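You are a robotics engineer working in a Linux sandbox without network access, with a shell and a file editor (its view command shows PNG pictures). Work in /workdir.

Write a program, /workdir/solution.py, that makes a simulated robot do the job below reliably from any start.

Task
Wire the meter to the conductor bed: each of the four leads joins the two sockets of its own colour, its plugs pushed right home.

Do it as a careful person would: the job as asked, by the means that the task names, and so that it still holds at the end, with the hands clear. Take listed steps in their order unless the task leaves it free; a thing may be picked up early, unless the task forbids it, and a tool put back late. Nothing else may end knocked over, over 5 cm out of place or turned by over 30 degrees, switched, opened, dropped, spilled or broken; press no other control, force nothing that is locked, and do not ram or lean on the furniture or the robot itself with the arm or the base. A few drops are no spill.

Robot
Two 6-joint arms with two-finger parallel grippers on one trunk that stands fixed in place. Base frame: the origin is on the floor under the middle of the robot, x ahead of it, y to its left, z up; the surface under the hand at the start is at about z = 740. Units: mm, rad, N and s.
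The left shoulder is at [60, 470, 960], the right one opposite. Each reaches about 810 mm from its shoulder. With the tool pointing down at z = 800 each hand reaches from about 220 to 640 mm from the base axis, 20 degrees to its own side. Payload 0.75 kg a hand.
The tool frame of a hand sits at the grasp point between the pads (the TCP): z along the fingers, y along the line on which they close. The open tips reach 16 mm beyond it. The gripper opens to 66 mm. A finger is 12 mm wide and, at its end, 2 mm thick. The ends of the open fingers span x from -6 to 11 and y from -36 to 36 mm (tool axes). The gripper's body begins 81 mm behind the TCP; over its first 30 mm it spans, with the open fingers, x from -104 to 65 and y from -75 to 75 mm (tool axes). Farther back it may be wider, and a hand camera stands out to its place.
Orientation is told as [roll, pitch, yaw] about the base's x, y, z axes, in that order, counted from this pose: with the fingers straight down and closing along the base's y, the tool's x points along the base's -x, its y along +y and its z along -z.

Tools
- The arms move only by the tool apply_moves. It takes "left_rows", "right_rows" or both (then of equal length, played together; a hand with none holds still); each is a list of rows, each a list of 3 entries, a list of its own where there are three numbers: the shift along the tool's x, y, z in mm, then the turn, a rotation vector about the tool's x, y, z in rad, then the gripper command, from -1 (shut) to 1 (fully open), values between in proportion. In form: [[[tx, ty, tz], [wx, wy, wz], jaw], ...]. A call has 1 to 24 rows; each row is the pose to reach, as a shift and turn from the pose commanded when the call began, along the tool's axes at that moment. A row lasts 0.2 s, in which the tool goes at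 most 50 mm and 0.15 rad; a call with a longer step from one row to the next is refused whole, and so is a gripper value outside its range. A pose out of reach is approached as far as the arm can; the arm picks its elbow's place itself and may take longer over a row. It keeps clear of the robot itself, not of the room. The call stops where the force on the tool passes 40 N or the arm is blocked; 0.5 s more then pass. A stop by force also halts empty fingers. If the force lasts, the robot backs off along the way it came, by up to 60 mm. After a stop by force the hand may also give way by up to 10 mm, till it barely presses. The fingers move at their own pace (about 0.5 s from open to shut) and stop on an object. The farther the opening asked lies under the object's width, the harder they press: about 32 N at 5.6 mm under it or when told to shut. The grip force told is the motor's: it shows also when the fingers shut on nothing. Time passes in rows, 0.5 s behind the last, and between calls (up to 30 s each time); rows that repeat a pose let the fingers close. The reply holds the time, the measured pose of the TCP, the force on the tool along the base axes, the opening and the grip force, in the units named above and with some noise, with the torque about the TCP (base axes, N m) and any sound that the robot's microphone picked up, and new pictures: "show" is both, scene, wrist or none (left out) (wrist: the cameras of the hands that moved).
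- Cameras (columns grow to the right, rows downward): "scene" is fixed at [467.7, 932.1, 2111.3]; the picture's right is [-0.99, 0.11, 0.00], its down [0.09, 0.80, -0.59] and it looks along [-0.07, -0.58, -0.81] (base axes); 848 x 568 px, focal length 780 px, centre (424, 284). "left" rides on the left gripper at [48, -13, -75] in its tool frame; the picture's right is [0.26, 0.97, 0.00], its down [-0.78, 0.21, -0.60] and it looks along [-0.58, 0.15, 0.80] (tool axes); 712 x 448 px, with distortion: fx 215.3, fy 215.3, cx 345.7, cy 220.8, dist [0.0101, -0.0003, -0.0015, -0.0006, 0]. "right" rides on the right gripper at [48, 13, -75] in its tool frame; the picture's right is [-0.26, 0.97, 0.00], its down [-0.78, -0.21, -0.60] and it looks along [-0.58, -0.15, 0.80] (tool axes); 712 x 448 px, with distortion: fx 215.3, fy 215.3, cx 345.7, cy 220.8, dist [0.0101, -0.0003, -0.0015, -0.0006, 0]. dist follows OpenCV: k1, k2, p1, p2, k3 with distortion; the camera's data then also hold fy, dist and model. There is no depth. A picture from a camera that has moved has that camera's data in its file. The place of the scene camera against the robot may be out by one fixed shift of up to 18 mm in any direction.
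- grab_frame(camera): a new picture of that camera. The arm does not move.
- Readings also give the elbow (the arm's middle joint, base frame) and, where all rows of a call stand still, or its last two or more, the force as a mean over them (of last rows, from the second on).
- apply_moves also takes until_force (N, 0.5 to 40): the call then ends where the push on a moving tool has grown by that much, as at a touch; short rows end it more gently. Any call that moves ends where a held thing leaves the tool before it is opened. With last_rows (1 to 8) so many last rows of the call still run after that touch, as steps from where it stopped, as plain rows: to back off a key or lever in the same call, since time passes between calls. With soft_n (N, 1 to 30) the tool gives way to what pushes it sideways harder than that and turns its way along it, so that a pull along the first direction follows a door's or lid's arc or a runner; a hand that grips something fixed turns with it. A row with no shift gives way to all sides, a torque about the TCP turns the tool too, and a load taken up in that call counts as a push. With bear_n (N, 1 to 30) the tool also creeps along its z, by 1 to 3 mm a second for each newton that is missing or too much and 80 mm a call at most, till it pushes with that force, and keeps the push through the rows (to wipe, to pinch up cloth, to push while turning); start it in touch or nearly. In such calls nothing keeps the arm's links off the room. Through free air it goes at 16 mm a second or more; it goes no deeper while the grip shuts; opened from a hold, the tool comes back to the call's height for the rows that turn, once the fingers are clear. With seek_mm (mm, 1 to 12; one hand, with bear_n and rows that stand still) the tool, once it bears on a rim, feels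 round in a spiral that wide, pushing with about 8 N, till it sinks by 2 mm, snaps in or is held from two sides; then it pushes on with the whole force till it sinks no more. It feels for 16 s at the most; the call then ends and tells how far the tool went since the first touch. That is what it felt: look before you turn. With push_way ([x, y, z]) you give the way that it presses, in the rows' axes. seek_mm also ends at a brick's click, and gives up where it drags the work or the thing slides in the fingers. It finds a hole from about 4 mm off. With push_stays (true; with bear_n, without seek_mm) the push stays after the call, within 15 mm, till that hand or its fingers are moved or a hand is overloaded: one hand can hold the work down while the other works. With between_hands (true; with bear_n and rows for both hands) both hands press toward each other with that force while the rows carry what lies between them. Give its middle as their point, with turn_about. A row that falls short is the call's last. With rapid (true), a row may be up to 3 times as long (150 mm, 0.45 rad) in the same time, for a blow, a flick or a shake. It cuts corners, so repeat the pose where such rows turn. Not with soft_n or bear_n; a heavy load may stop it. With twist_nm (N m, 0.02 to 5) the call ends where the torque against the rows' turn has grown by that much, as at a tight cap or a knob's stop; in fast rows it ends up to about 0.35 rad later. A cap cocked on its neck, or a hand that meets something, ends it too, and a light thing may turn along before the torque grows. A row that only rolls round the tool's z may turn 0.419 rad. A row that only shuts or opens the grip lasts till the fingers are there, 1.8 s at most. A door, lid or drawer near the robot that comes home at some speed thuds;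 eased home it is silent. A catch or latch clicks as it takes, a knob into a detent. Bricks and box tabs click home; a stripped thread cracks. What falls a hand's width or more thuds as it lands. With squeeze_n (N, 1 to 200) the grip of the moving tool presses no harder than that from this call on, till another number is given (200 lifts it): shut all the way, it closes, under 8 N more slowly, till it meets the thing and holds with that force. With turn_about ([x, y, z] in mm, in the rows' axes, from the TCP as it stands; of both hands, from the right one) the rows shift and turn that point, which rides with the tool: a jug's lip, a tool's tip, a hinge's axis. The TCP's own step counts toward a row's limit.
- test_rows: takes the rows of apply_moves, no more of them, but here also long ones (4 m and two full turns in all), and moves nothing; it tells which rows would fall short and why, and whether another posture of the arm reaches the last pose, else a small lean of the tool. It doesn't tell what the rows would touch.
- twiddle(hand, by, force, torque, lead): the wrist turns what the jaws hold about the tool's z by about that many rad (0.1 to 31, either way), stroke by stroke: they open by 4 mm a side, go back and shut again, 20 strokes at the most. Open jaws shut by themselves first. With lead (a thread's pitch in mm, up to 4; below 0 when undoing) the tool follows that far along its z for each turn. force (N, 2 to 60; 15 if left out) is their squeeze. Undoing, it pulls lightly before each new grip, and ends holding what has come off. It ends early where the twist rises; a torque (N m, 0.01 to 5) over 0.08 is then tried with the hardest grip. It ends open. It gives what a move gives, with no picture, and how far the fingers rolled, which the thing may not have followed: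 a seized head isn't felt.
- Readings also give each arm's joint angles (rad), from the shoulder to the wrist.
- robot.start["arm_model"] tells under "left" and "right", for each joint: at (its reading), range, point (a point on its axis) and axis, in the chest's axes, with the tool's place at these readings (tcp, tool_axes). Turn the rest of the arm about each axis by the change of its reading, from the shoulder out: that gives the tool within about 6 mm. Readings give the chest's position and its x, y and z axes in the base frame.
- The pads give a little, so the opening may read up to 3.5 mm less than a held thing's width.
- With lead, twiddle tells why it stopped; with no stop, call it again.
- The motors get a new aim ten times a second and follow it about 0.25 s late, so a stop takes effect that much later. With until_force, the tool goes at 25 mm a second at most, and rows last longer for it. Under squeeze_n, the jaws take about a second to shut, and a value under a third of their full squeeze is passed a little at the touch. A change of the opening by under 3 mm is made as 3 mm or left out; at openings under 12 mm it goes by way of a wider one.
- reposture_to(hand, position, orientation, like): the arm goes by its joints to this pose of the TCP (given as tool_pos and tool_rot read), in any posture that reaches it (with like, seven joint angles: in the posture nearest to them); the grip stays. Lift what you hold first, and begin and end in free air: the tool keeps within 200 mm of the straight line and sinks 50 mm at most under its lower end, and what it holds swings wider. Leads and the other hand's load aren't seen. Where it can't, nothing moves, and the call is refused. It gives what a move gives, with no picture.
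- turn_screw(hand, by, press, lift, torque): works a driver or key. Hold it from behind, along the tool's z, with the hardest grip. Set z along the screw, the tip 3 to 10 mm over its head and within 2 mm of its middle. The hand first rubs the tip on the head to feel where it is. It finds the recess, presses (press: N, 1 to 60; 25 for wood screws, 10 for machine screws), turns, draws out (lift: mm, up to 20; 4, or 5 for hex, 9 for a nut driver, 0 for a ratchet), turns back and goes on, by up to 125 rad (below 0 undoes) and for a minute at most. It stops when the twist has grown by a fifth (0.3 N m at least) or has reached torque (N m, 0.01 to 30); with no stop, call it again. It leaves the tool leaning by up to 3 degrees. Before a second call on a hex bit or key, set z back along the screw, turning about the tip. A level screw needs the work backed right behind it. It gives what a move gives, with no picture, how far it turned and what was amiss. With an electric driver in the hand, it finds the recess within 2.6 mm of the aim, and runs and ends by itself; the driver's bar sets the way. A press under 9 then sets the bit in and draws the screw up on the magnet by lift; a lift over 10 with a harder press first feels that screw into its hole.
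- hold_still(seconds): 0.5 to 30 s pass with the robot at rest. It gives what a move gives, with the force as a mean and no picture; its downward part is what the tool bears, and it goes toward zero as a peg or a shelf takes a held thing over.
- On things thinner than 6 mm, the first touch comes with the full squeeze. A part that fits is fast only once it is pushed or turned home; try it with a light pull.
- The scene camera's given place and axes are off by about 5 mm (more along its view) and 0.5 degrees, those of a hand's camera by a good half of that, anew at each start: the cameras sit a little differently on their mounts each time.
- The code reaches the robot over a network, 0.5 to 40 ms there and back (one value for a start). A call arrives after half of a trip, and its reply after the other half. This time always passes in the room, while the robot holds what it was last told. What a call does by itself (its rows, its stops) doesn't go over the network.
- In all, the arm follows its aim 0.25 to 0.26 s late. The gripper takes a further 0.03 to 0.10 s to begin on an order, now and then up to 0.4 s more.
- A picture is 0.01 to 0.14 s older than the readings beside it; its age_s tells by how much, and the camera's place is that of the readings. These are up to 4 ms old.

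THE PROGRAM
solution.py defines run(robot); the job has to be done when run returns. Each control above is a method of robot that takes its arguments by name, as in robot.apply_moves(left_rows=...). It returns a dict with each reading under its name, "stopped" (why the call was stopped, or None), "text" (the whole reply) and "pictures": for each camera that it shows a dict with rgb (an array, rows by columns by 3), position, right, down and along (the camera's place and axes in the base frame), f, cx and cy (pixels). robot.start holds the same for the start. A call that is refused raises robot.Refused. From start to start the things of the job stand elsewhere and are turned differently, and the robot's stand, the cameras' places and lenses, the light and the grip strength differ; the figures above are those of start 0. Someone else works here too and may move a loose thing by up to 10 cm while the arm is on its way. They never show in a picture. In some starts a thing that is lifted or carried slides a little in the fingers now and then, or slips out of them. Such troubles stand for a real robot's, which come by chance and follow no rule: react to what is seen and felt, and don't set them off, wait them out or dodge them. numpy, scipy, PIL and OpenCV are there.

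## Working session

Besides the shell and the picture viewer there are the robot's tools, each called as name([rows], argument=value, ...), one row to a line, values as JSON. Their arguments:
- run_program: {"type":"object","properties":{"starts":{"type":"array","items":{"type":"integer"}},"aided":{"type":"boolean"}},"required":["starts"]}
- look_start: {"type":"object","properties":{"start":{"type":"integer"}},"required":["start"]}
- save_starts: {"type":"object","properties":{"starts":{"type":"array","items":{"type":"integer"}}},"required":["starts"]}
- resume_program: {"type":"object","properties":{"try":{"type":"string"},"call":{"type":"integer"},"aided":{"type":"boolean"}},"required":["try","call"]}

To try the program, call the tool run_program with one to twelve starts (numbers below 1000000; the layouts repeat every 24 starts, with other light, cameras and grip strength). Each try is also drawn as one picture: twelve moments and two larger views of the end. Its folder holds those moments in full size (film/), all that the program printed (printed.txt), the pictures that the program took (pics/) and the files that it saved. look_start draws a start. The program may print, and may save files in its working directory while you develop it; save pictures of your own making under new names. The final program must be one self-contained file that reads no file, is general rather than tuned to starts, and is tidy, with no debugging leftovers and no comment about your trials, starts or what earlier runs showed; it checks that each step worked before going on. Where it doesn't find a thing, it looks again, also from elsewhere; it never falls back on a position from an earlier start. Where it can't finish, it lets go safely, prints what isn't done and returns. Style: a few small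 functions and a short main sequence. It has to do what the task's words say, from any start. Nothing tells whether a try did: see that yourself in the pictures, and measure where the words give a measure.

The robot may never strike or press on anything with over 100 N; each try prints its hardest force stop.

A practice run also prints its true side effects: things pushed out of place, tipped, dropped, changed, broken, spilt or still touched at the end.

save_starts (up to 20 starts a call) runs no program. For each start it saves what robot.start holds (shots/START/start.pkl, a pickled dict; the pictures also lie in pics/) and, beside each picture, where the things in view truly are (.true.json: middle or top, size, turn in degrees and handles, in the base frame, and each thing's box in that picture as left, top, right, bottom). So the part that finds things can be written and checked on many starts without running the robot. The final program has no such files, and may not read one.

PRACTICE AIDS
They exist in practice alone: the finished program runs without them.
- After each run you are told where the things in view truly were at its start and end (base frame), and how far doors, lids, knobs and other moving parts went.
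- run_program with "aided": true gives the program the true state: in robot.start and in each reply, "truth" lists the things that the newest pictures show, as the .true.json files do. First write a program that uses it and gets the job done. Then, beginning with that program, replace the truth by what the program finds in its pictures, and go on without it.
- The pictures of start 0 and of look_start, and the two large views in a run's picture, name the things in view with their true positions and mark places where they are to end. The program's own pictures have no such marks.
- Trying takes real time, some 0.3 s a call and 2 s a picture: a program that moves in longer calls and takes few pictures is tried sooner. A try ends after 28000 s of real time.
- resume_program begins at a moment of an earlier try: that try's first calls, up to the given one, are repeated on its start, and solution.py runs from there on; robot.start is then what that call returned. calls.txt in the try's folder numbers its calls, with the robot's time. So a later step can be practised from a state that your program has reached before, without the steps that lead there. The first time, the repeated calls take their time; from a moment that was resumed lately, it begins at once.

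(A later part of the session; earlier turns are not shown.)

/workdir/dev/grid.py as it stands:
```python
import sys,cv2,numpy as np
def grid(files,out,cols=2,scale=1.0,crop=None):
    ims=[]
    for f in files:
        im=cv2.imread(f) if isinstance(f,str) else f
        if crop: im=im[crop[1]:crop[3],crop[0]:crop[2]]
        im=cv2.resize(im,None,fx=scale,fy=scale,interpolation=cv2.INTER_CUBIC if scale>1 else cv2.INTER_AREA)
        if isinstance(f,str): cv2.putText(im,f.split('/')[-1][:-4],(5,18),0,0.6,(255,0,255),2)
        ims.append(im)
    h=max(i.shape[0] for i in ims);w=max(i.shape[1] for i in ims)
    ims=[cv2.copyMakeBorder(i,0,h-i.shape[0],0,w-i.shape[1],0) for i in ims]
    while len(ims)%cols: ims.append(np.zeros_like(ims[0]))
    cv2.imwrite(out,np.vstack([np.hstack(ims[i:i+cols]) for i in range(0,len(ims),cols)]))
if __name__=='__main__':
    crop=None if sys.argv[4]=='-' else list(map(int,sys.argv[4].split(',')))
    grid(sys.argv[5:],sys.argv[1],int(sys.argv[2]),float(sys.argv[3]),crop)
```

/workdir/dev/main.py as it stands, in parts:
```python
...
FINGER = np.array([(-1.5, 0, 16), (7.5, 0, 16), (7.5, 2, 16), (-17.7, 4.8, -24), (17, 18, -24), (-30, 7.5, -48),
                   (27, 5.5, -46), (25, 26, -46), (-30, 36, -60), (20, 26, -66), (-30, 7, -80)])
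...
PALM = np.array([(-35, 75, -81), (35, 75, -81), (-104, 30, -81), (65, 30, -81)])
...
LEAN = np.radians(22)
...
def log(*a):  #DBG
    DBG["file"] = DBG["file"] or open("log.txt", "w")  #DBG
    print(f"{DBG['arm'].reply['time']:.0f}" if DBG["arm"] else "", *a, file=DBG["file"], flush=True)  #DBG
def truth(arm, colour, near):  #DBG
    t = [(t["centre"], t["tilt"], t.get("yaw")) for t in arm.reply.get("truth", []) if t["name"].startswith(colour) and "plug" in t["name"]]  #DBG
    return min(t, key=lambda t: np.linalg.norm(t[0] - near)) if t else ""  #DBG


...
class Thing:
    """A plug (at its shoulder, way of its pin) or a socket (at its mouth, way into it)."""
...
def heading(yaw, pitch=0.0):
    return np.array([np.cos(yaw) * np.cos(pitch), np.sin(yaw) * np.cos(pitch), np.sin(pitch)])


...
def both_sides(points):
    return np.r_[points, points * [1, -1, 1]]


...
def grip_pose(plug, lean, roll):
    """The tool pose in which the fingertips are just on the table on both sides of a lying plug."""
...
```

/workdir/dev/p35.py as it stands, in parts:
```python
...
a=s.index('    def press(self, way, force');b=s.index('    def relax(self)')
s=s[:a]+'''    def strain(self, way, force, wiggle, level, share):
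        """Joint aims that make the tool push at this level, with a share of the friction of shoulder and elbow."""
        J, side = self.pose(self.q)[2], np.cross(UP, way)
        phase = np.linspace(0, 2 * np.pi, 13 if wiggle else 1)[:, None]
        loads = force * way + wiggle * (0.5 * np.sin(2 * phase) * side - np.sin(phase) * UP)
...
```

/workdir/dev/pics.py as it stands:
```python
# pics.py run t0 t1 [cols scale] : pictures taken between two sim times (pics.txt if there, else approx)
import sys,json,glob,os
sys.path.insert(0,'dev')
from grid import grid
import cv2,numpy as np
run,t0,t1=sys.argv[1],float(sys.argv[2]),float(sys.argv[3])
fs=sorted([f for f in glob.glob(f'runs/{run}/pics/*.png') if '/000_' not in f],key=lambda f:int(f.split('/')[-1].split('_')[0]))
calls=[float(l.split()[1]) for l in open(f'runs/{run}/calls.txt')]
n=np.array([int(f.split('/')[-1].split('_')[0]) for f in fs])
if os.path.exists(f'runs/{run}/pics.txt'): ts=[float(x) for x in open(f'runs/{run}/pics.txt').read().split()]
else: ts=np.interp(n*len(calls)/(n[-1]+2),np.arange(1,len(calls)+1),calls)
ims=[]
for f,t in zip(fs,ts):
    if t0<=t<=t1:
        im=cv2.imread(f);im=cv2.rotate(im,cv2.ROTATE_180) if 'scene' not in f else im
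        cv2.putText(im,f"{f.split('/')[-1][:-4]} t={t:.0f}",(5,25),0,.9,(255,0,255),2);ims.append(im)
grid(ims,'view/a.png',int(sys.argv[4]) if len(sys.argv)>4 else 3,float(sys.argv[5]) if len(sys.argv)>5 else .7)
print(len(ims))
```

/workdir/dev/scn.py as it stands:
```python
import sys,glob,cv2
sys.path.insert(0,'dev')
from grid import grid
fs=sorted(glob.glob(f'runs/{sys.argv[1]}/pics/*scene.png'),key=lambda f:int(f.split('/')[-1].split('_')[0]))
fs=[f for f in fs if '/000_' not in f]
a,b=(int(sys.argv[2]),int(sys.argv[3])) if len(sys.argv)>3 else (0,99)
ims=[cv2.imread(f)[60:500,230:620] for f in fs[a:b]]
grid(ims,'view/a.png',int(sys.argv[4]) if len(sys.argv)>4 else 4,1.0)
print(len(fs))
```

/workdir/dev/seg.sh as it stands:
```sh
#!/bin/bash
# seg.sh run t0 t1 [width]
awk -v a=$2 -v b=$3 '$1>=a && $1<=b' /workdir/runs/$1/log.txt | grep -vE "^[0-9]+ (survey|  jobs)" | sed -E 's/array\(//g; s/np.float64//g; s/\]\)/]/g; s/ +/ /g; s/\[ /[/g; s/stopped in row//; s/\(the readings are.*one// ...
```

View /workdir/view/a.png

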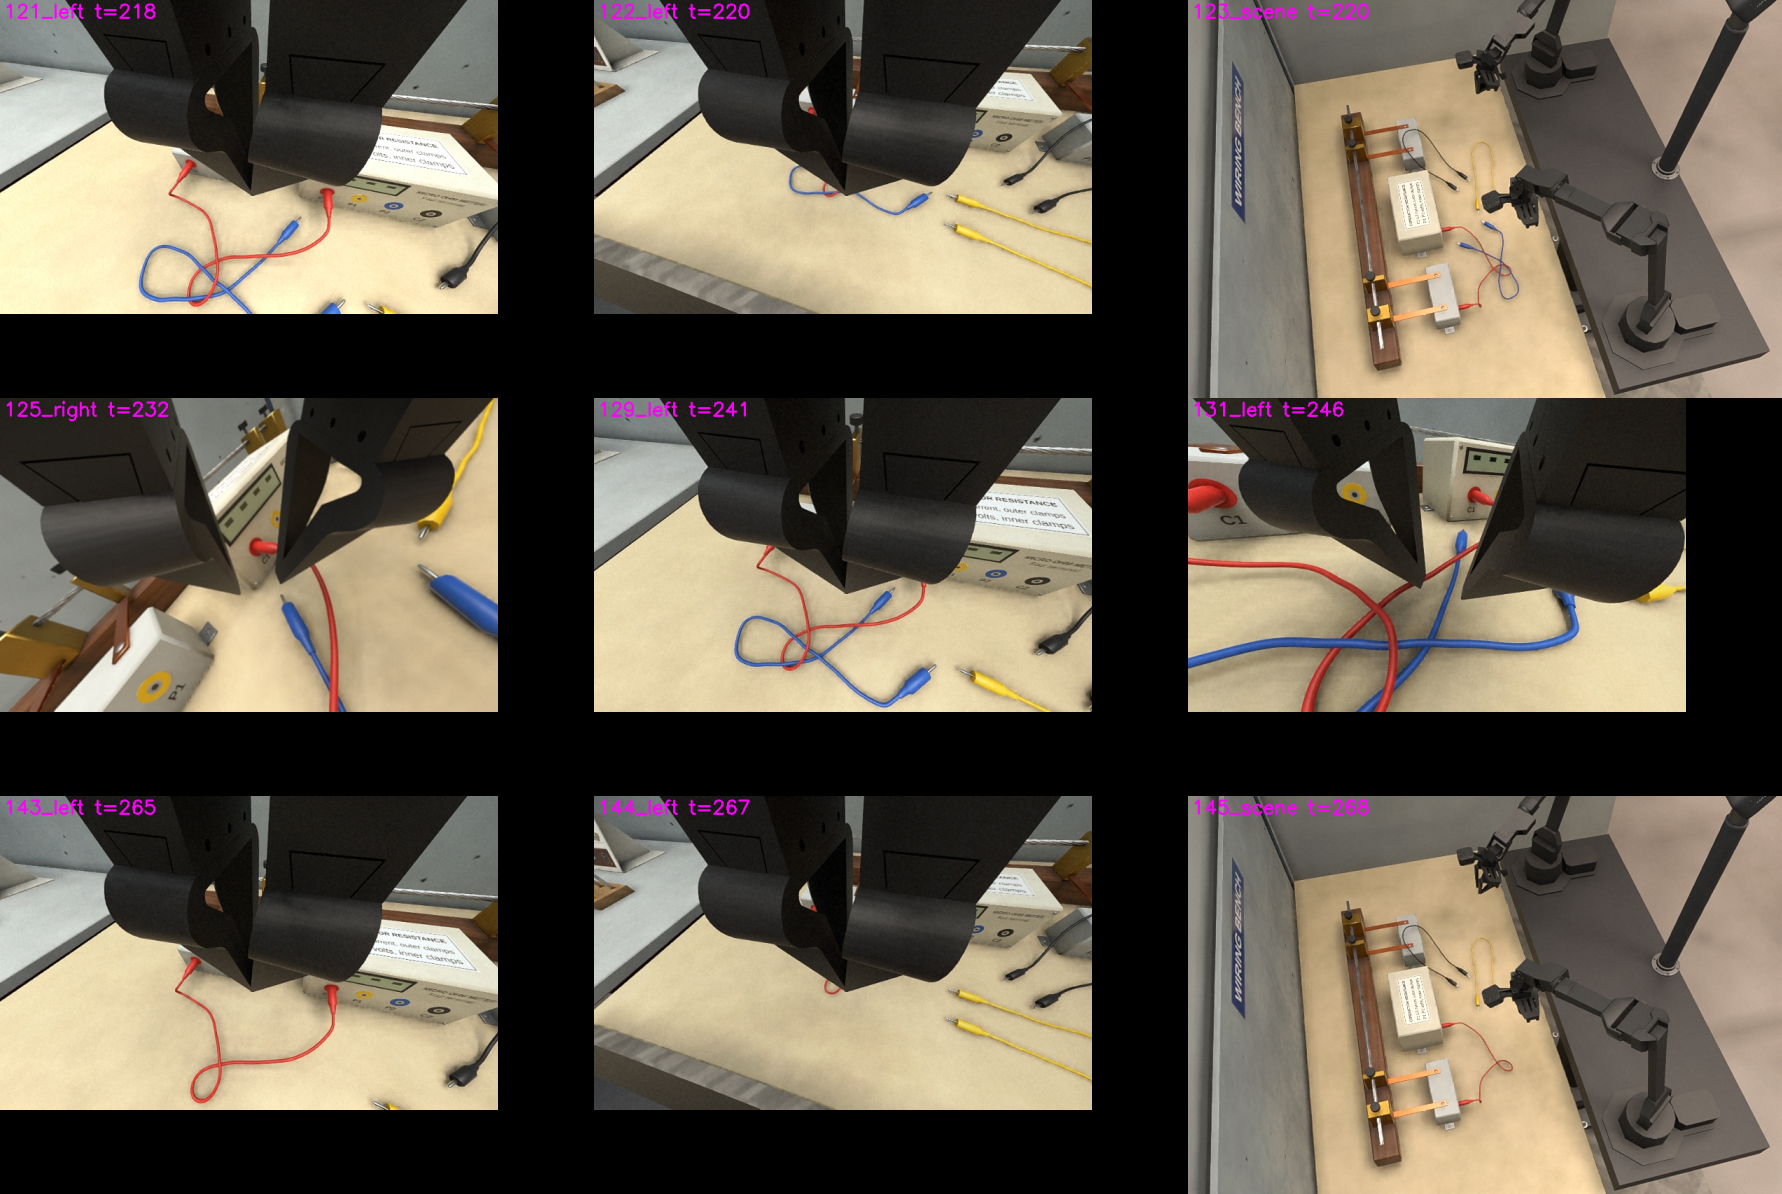

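```bash
cd /workdir && cat > dev/edge.py <<'EOF'
import sys,glob,os
for pat in sys.argv[1:]:
  for d in sorted(glob.glob(f'runs/{pat}_*')):
    if not os.path.exists(d+'/truth.txt'): continue
    jobs=[(float(l.split()[0]),' '.join(l.split()[1:4])+(' lay' if 'None' in l else '')) for l in open(d+'/log.txt') if ' JOB ' in l or 'HEMMED' in l]
    seen={}
    for l in open(d+'/truth.txt'):
        t,side,p,things=eval(l)
        for n,c,_ in things:
            if c[2]<738 or (c[0]<205 and c[2]<760):
                seen.setdefault(n,[]).append((t,c))
    for n,v in seen.items():
        t=v[0][0]; lo=min(v,key=lambda a:(a[1][2],a[1][0]))
        print(d[5:],n,round(t),round(v[-1][0]),[int(x) for x in lo[1]],[j for j in jobs if j[0]<=t][-1:])
EOF
python3 dev/edge.py 028 036 039 042 046 048; grep -c "  tug \[" runs/0{28,36,46,48}_*/log.txt | awk -F: '{s+=$2} END {print s, NR}'; grep -h "left the tool" runs/04*/log.txt | wc -l;  grep -B3 "left the tool" runs/0{3,4}*/log.txt | cut -c1-170 | tail -40
```

```text
028_start54 yel 236 329 [155, -102, 710] [(212.0, 'JOB right yellow')]
028_start58 yel 624 670 [203, -23, 746] [(602.0, 'JOB left yellow')]
028_start62 blu 388 693 [192, -52, 746] [(366.0, 'JOB right blue')]
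028_start62 yel 684 981 [157, -204, 637] [(664.0, 'HEMMED')]
028_start72 red 88 199 [150, 83, 703] [(55.0, 'JOB left red')]
036_start61 yel 213 240 [159, -90, 714] [(190.0, 'JOB left yellow')]
036_start64 yel 411 436 [197, -47, 731] [(388.0, 'JOB left yellow')]
039_start53 blu 838 860 [188, -19, 726] [(784.0, 'JOB right blue')]
039_start81 blu 1140 1163 [187, -24, 728] [(1117.0, 'JOB right blue')]
042_start75 yel 275 302 [176, -216, 726] [(251.0, 'JOB right yellow')]
042_start76 red 183 214 [186, 94, 732] [(114.0, 'HEMMED')]
042_start81 yel 463 490 [186, -158, 729] [(438.0, 'JOB right yellow')]
046_start73 yel 187 213 [162, -32, 736] [(168.0, 'JOB left yellow')]
046_start81 yel 473 498 [159, -28, 714] [(448.0, 'JOB left yellow')]
046_start89 yel 201 480 [202, 42, 746] [(164.0, 'JOB right yellow')]
048_start107 blu 256 1001 [158, -73, 52] [(232.0, 'HEMMED')]
048_start96 red 86 272 [152, 87, 708] [(55.0, 'JOB left red')]
048_start97 bla 847 847 [203, -96, 745] [(837.0, 'JOB right black')]
40 48
3
runs/036_start60/log.txt-198   down -3.219823056499422 [0.45 2.39 4.12] [6.7, 8.0, -2.4]
runs/036_start60/log.txt-199   down -0.2198230564994219 [0.75 2.29 4.12] [-0.1, -0.4, 13.8]
runs/036_start60/log.txt-200   shut [1.25 2.99 3.72] 11.8 29.5
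runs/036_start60/log.txt:203 STOP stopped in row 4 (right hand): the held thing left the tool; the commanded pose is now the measured one [429.2  31.1 817.2]
--
runs/036_start63/log.txt-257   down 2.5 [ 0.61 -0.47  1.9 ] [-17.8, 11.4, 17.8]
runs/036_start63/log.txt-260   down 1.1030254627697786 [-0.79 -1.77  0.4 ] [-19.1, 10.5, 18.3]
runs/036_start63/log.txt-262   shut [ 1.61 -3.27  0.5 ] 12.2 32.7
runs/036_start63/log.txt:265 STOP stopped in row 4 (left hand): the held thing left the tool; the commanded pose is now the measured one [432.2 208.5 818.4]
--
runs/036_start63/log.txt-450   again 24 [(array([436.53, 167.2 , 745.6 ]), -75, array([0.96, 0.99, 0.  , 1.29]))] ([436.0, 173.0, 746.0], 90, 96.0)
runs/036_start63/log.txt-452   down 2.5 [-0.37  0.3   0.17] [-1.9, 2.9, 14.4]
runs/036_start63/log.txt-454   shut [-0.87 -0.    0.17] 11.5 33.2
runs/036_start63/log.txt:457 STOP stopped in row 4 (left hand): the held thing left the tool; the commanded pose is now the measured one [428.3 195.6 820.4]
--
runs/039_start73/log.txt-404 JOB left red [466.06  97.66 746.2 ] -> [474.31 134.6  782.08]
runs/039_start73/log.txt-404 HEMMED
runs/039_start73/log.txt-412 inspect left red [470.84 386.13 782.76] seated [470.87 386.57 785.29   0.04   0.01   3.32   0.98   0.96] ring None ([467.0, 380.0, 782.0], 90
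runs/039_start73/log.txt:420 STOP stopped in row 9 (left hand): the held thing left the tool; the commanded pose is now the measured one [413.9 383.6 795.8]
--
runs/039_start91/log.txt-586 JOB left red [342.75 165.02 746.2 ] -> [471.35 173.18 786.28]
runs/039_start91/log.txt-586 HEMMED
runs/039_start91/log.txt-592 inspect left red [467.73 427.89 783.69] seated [467.82 427.58 785.52   0.01   0.     1.17   0.98   1.  ] ring None ([467.0, 430.0, 782.0], 90
runs/039_start91/log.txt:600 STOP stopped in row 7 (left hand): the held thing left the tool; the commanded pose is now the measured one [416.3 423.9 797.4]
--
runs/042_start75/log.txt-354   down -0.7114103762908144 [-0.11 -3.6   1.41] [3.5, -3.4, 6.2]
runs/042_start75/log.txt-355   down 2.2885896237091856 [-0.11 -3.5   1.21] [-1.0, -4.6, 12.4]
runs/042_start75/log.txt-357   shut [ 0.29 -2.9   0.81] 11.5 32.7
runs/042_start75/log.txt:360 STOP stopped in row 4 (left hand): the held thing left the tool; the commanded pose is now the measured one [425.  211.8 819.6]
--
runs/046_start83/log.txt-223   down -0.028336679523704333 [-2.1  -4.75  1.03] [1.3, -7.5, 7.6]
runs/046_start83/log.txt-224   down 2.9716633204762957 [-1.9  -4.65  1.13] [-7.8, 5.3, 10.2]
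runs/046_start83/log.txt-226   shut [ 2.3  -1.05  3.33] 9.6 25.9
runs/046_start83/log.txt:228 STOP stopped in row 3 (left hand): the held thing left the tool; the commanded pose is now the measured one [479.6 123.5 757.4]
--
runs/048_start96/log.txt-602 inspect left yellow [517.56  37.06 789.24] seated [522.45  23.26 783.97  -0.02   0.     1.65   1.     0.99   0.  ] ring None ([517.0, 25.0, 7
runs/048_start96/log.txt-610   pull 14 1 0.0 [-7.4 -0.6 -0.2] 12.2 [4.4, 6.4, 0.1]
runs/048_start96/log.txt-614   pull 16 1 -0.2 [-53.1 -29.6  -7.5] 12.2 [1.0, -0.4, -3.3]
runs/048_start96/log.txt:618 STOP stopped in row 5 (left hand): the held thing left the tool; the commanded pose is now the measured one [423.2  27.9 842.2]
```

```bash
cd /workdir && dev/seg.sh 048_start97 172 200 200 | grep -v press; dev/seg.sh 048_start97 321 345 200|grep -v press;  dev/seg.sh 048_start97 471 502 220; dev/seg.sh 048_start97 587 630 220; python3 dev/scn.py 048_start97 0 24 6
```

```text
172 STATE [('blu', 375, 86, 746), ('blu', 467, 25, 782), ('red', 467, 380, 782), ('red', 288, 104, 746), ('bla', 353, -148, 746), ('bla', 397, -117, 746), ('yel', 247, 13, 746), ('yel', 299, -1, 746)]
172 JOB left red [283.99 97.25 746.2 ] -> [475.3 134.78 782.52]
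182 again 60 [([289.08, 99. , 752.58], -129, [0.89, 0.91, 1.18, 1.21])] ([288.0, 104.0, 746.0], 90, -39.0)
182 grip 0.0 [22. 0.] room 57 1.17
182 HEMMED
187 inspect left red [470.97 385.03 782.58] seated [470.52 386.41 784.93 0.04 0.01 2. 0.96 0.99 0. ] ring None ([467.0, 380.0, 782.0], 90, -88.0)
196 pull 14 1 0.0 [-6.7 -0.3 0.6] 11.5 [9.4, -2.1, 0.3]
200 pull 16 1 0.6 [-19.2 -1.1 -2.4] 11.5 [-0.4, 0.4, -0.2]
321 STATE [('blu', 389, 37, 746), ('blu', 467, 25, 782), ('red', 467, 380, 782), ('red', 309, 132, 748), ('bla', 353, -148, 746), ('bla', 397, -117, 746), ('yel', 467, 75, 782), ('yel', 359, 33, 746)]
321 JOB left red [315.45 123.61 746.2 ] -> [475.3 134.78 782.52]
328 again 60 [([317.68, 128.02, 748.56], -68, [0.98, 1. , 0.1 , 1.31])] ([309.0, 132.0, 748.0], 73, 38.0)
328 grip 7.83 [22. 0.] room 37 0.09
330 again 24 [([317.98, 132.26, 749.58], -68, [0.83, 0.99, 0.1 , 1.13])] ([309.0, 132.0, 748.0], 73, 38.0)
332 down 2.5 [-1.13 0.36 -2.76] [1.7, -2.5, 4.5]
333 down 5.5 [-0.73 1.16 -4.96] [-1.3, 1.0, 8.5]
334 down 8.5 [1.37 -0.04 -4.96] [-9.8, 13.0, 19.5]
340 shut [3.37 -3.64 -5.06] 13.1 28.8
340 HEMMED
471 STATE [('blu', 391, 26, 746), ('blu', 467, 25, 782), ('red', 467, 380, 782), ('red', 293, 127, 746), ('bla', 353, -148, 746), ('bla', 397, -117, 746), ('yel', 467, 75, 782), ('yel', 467, 280, 782)]
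471 JOB right black [400.11 -110.77 746.2 ] -> [475.07 -19.39 784.1 ]
483 again 60 [([396.45, -106.51, 746.66], 126, [0.98, 0.92, 0. , 1.14]), ([351.87, -139.94, 745.27], 126, [1. , 0.86, 0. , 1.02])] ([397.0, -117.0, 746.0], 90, -102.0)
483 grip 53.02 [22. -30.] room 9 0.0
486 again 24 [([397.05, -108.26, 749.42], 127, [0.79, 0.99, 0. , 0.97])] ([397.0, -117.0, 746.0], 90, -102.0)
488 STOP  7 (right hand): the force on the tool passed its limit at 40 N  [403.2 -128.5 767.5]
488 SETBACK the move was stopped
502 STATE [('blu', 391, 26, 746), ('blu', 467, 25, 782), ('red', 467, 380, 782), ('red', 293, 127, 746), ('bla', 353, -148, 746), ('bla', 397, -117, 746), ('yel', 467, 75, 782), ('yel', 467, 280, 782)]
502 JOB right blue [387.09 13.28 746.2 ] -> [475.22 -183.6 785.23]
587 STATE [('blu', 467, -180, 782), ('blu', 467, 25, 782), ('red', 467, 380, 782), ('red', 289, 133, 746), ('bla', 353, -148, 746), ('bla', 397, -117, 746), ('yel', 467, 75, 782), ('yel', 467, 280, 782)]
587 JOB right black [401.08 -110.78 746.2 ] -> [475.07 -19.39 784.1 ]
596 again 60 [([396.92, -106.85, 746.78], 126, [0.98, 0.93, 0. , 1.16]), ([352.87, -141.07, 744.11], 127, [0.83, 0.89, 0.5 , 1. ])] ([397.0, -117.0, 746.0], 90, -102.0)
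596 grip 50.19 [22. -30.] room 9 0.0
599 again 24 [([396.84, -104.87, 747.25], 128, [0.87, 0.92, 0.29, 0.83])] ([397.0, -117.0, 746.0], 90, -102.0)
601 STOP  7 (right hand): the force on the tool passed its limit at 40 N  [404.3 -123.8 767.6]
601 SETBACK the move was stopped
616 STATE [('blu', 467, -180, 782), ('blu', 467, 25, 782), ('red', 467, 380, 782), ('red', 289, 133, 746), ('bla', 353, -148, 746), ('bla', 397, -116, 746), ('yel', 467, 75, 782), ('yel', 467, 280, 782)]
616 JOB left red [284.93 117.12 746.2 ] -> [475.3 134.78 782.52]
616 HEMMED
623 inspect left red [471.01 385.6 781.79] seated [469.55 386.47 782.11 0.01 0. 1.86 0.98 1. 0. ] ring None ([467.0, 380.0, 782.0], 90, -90.0)
34
```

View /workdir/view/a.png

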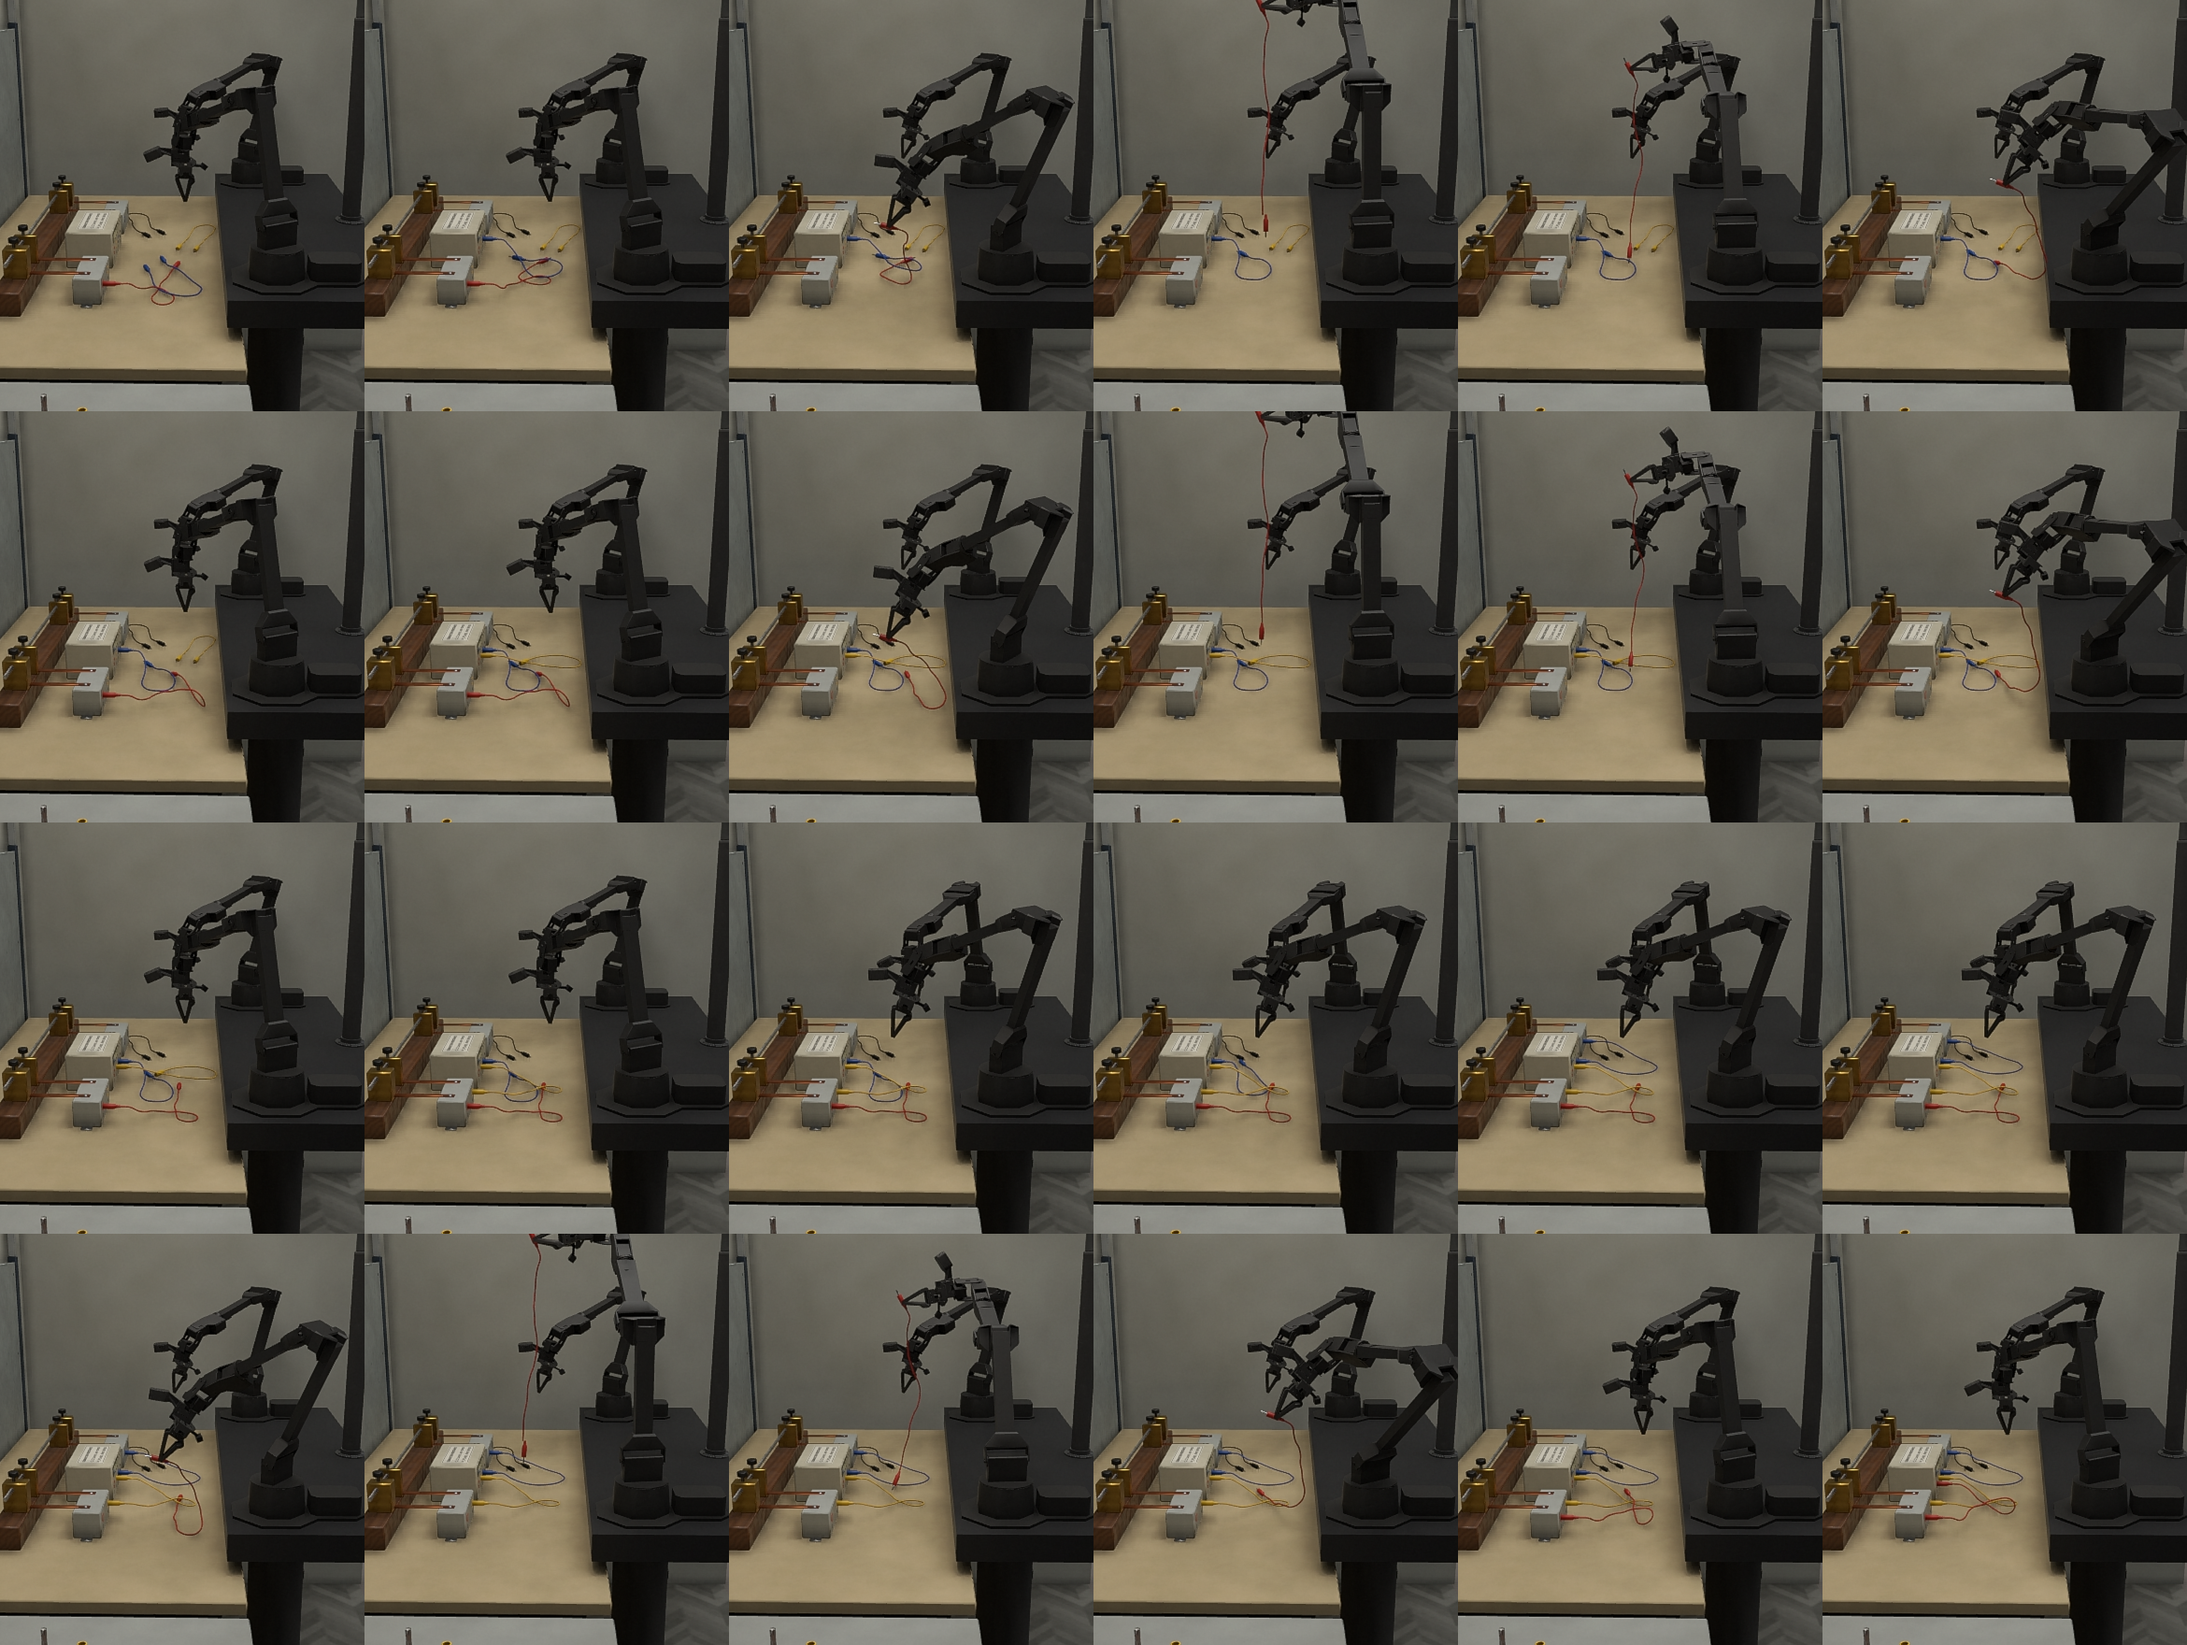

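```bash
cd /workdir && for r in runs/0{28,36,39,42,46,48}_*; do grep -B4 "SETBACK the move was stopped" $r/log.txt | grep -B3 "40 N\|blocked" | sed -E 's/array\(//g; s/ +/ /g; s/stopped in row//; s/the force on.*one//' | cut -c1-150 | sed "s#^#$(basename $r) #"; done | grep -v -- "--$"
```

```text
028_start50 426 down 2.5 [ 3.22 1.07 -0.84] [0.9, 2.1, 4.9]
028_start50 429 shut [ 5.92 3.37 -1.44] 4.6 12.3
028_start50 429 tug [460.47 41.03 744.22] [422.98 89.03 757.64] 62.374144737548576 [297.04 75.43 830. ] [297.04 75.43 765.64]
028_start50 432 STOP  4 (left hand):  [420.3 120.9 841.3]
028_start62 473 again 24 [([ 438.35, -248.07, 740.41]), 100, [0.96, 0.9 , 0. , 1.24]))] ([448.0, -262.0, 746.0], 90, -20.0)
028_start62 474 again 24 [([ 438.81, -249.7 , 741.44]), 99, [0.96, 0.92, 0. , 1.21]))] ([448.0, -262.0, 746.0], 90, -20.0)
028_start62 476 down 2.5 [ 0.32 -0.24 1.81] [-21.7, -8.9, 23.4]
028_start62 478 STOP  2 (right hand):  [ 439.3 -269.6 758.1]
036_start62 192 again 24 [([317.9 , -29.76, 739.7 ]), 74, [0.97, 0.8 , 0. , 1.26]))] ([321.0, -39.0, 746.0], 90, -60.0)
036_start62 193 again 24 [([318.26, -30.34, 740.85]), 74, [0.94, 0.97, 0. , 1.22]))] ([321.0, -39.0, 746.0], 90, -60.0)
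036_start62 195 down 2.5 [-1.04 -1.56 2.11] [-6.7, -9.1, 19.6]
036_start62 196 STOP  2 (right hand):  [313.9 -48.9 755.2]
036_start64 310 grip 50.06640877402765 [ 22. -30.] room 8 0.16025641025641024
036_start64 312 again 24 [([ 445.74, -132.31, 747.58]), 125, [0.72, 0.95, 0.5 , 0.93]))] ([445.0, -138.0, 746.0], 90, -104.0)
036_start64 315 down 2.5 [-0.26 -1.71 4.74] [-22.2, -19.2, 26.3]
036_start64 316 STOP  2 (right hand):  [ 451.2 -154.9 765.9]
039_start79 529 JOB right blue [379.75 -61.64 746.2 ] -> [ 522.85 -231.9 784.04]
039_start79 529 HEMMED
039_start79 538 inspect right blue [521.11 -29.09 787.16] seated [521.54 -27.53 783.25 -0.02 -0.01 0.29 0.98 1. ] ring None ([517.0, -25.0, 782.0], 90, 88.0)
039_start79 544 STOP  6 (right hand):  [493.3 -33.1 795.3]
039_start79 559 JOB right yellow [ 441.79 -121.96 746.2 ] -> None
039_start79 559 HEMMED
039_start79 568 inspect left yellow [523.14 22.19 781.05] seated [519.68 20.16 785.52 0. 0.01 4.16 0.9 0.99] ring None ([517.0, 25.0, 782.0], 90, -90.0)
039_start79 574 STOP  6 (left hand):  [494.4 24.5 796.8]
039_start81 322 JOB right black [330.58 57.05 746.2 ] -> [ 524.55 -330.6 785.22]
039_start81 322 HEMMED
039_start81 332 inspect right black [526.65 -77.56 782.09] seated [524.21 -77.3 783.12 0.01 -0. 1.02 0.92 0.95] ring None ([517.0, -75.0, 782.0], 90, -109.0)
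039_start81 338 STOP  5 (right hand):  [500.1 -79.2 793.6]
039_start81 793 JOB left blue [509.92 88.21 746.2 ] -> None
039_start81 793 HEMMED
039_start81 801 inspect right blue [526.45 -17.88 786.04] seated [524.52 -25.94 780.84 0.02 -0. 0.92 0.98 1. ] ring None ([517.0, -25.0, 782.0], 90, 89.0)
039_start81 808 STOP  5 (right hand):  [500.2 -30.6 791.4]
039_start81 874 JOB left blue [509.64 86.25 746.2 ] -> None
039_start81 874 HEMMED
039_start81 882 inspect right blue [525.43 -26.01 780.84] seated [522.15 -26.41 780.85 0.02 -0. 2.8 0.94 1. ] ring None ([516.0, -25.0, 782.0], 90, 89.0)
039_start81 888 STOP  5 (right hand):  [500.3 -30.4 792.5]
039_start81 944 grip 65.3006987895504 [22. 0.] room -7 0.3571428571428571
039_start81 944 HEMMED
039_start81 952 inspect right blue [524.95 -26.47 780.85] seated [520.73 -26.42 781.25 0.02 -0.01 3.72 0.98 0.99] ring None ([515.0, -25.0, 782.0], 90, 89.0)
039_start81 958 STOP  5 (right hand):  [497.6 -30.8 793.3]
039_start81 1003 JOB right blue [491.27 71.32 746.2 ] -> [ 526.91 -230.81 783.49]
039_start81 1003 HEMMED
039_start81 1011 inspect right blue [524.44 -26.63 781.22] seated [521.57 -26.72 780. 0.02 -0. 3.97 0.96 1. ] ring None ([514.0, -25.0, 782.0], 90, 89.0)
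039_start81 1017 STOP  5 (right hand):  [497.7 -31. 793.2]
046_start83 186 again 60 [([ 401.38, -170.32, 743.49]), 127, [0.98, 0.95, 0. , 1.21])), ([ 444.83, -137.42, 743.17]), 127, [0.96, 0.95, 0. , 1.21]))] ([451.0, -14
046_start83 186 grip 58.59189944056692 [ 22. -30.] room 5 0.0
046_start83 188 again 24 [([ 443.51, -136.58, 742.42]), 127, [0.83, 0.95, 0. , 1.07]))] ([451.0, -142.0, 746.0], 90, 23.0)
046_start83 190 STOP  7 (right hand):  [ 452.7 -156.3 762.3]
048_start97 483 again 60 [([ 396.45, -106.51, 746.66]), 126, [0.98, 0.92, 0. , 1.14])), ([ 351.87, -139.94, 745.27]), 126, [1. , 0.86, 0. , 1.02]))] ([397.0, -117
048_start97 483 grip 53.022997501827305 [ 22. -30.] room 9 0.0
048_start97 486 again 24 [([ 397.05, -108.26, 749.42]), 127, [0.79, 0.99, 0. , 0.97]))] ([397.0, -117.0, 746.0], 90, -102.0)
048_start97 488 STOP  7 (right hand):  [ 403.2 -128.5 767.5]
048_start97 596 again 60 [([ 396.92, -106.85, 746.78]), 126, [0.98, 0.93, 0. , 1.16])), ([ 352.87, -141.07, 744.11]), 127, [0.83, 0.89, 0.5 , 1. ]))] ([397.0, -11
048_start97 596 grip 50.190024572581954 [ 22. -30.] room 9 0.0
048_start97 599 again 24 [([ 396.84, -104.87, 747.25]), 128, [0.87, 0.92, 0.29, 0.83]))] ([397.0, -117.0, 746.0], 90, -102.0)
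048_start97 601 STOP  7 (right hand):  [ 404.3 -123.8 767.6]
048_start98 352 down 5.5 [ 0.88 0.31 -1.74] [-6.6, 5.1, 10.6]
048_start98 355 shut [ 7.38 3.71 -2.14] 3.3 12.1
048_start98 355 tug [466.56 42.6 744.64] [426.72 94.79 757.64] 66.93096983201006 [317.04 135.43 830. ] [317.04 135.43 765.64]
048_start98 359 STOP  6 (left hand):  [388.9 145.1 863.1]
```

```bash
cd /workdir && cat > /tmp/c.py <<'EOF'
exec(open('dev/main.py').read())
plug=Thing('black',np.array([397.,-108,749]),heading(np.radians(127)))
p,R=grip_pose(plug,LEAN,np.radians(-30))
print(p,R)
print((p+both_sides(np.r_[FINGER+[0,13,0],PALM])@R.T).round())
EOF
python3 /tmp/c.py; python3 dev/pics.py 048_start97 482 492 3 .8
```

```text
[ 403.09 -128.72  762.18] [[ 0.71 -0.69  0.14]
 [-0.63 -0.52  0.58]
 [-0.32 -0.5  -0.8 ]]
[[ 395. -125.  743.]
 [ 402. -131.  740.]
 [ 400. -132.  739.]
 [ 375. -141.  778.]
 [ 390. -169.  760.]
 [ 361. -148.  800.]
 [ 403. -182.  781.]
 [ 387. -191.  772.]
 [ 339. -170.  796.]
 [ 381. -200.  789.]
 [ 356. -167.  826.]
 [ 315. -193.  801.]
 [ 364. -237.  778.]
 [ 297. -126.  846.]
 [ 417. -232.  791.]
 [ 413. -112.  756.]
 [ 420. -117.  753.]
 [ 421. -116.  754.]
 [ 399. -122.  796.]
 [ 433. -137.  791.]
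 [ 389. -127.  821.]
 [ 428. -163.  800.]
 [ 441. -151.  811.]
 [ 407. -119.  845.]
 [ 435. -159.  828.]
 [ 384. -146.  846.]
 [ 418. -114.  876.]
 [ 468. -158.  853.]
 [ 339.  -95.  876.]
 [ 458. -201.  821.]]
2
```

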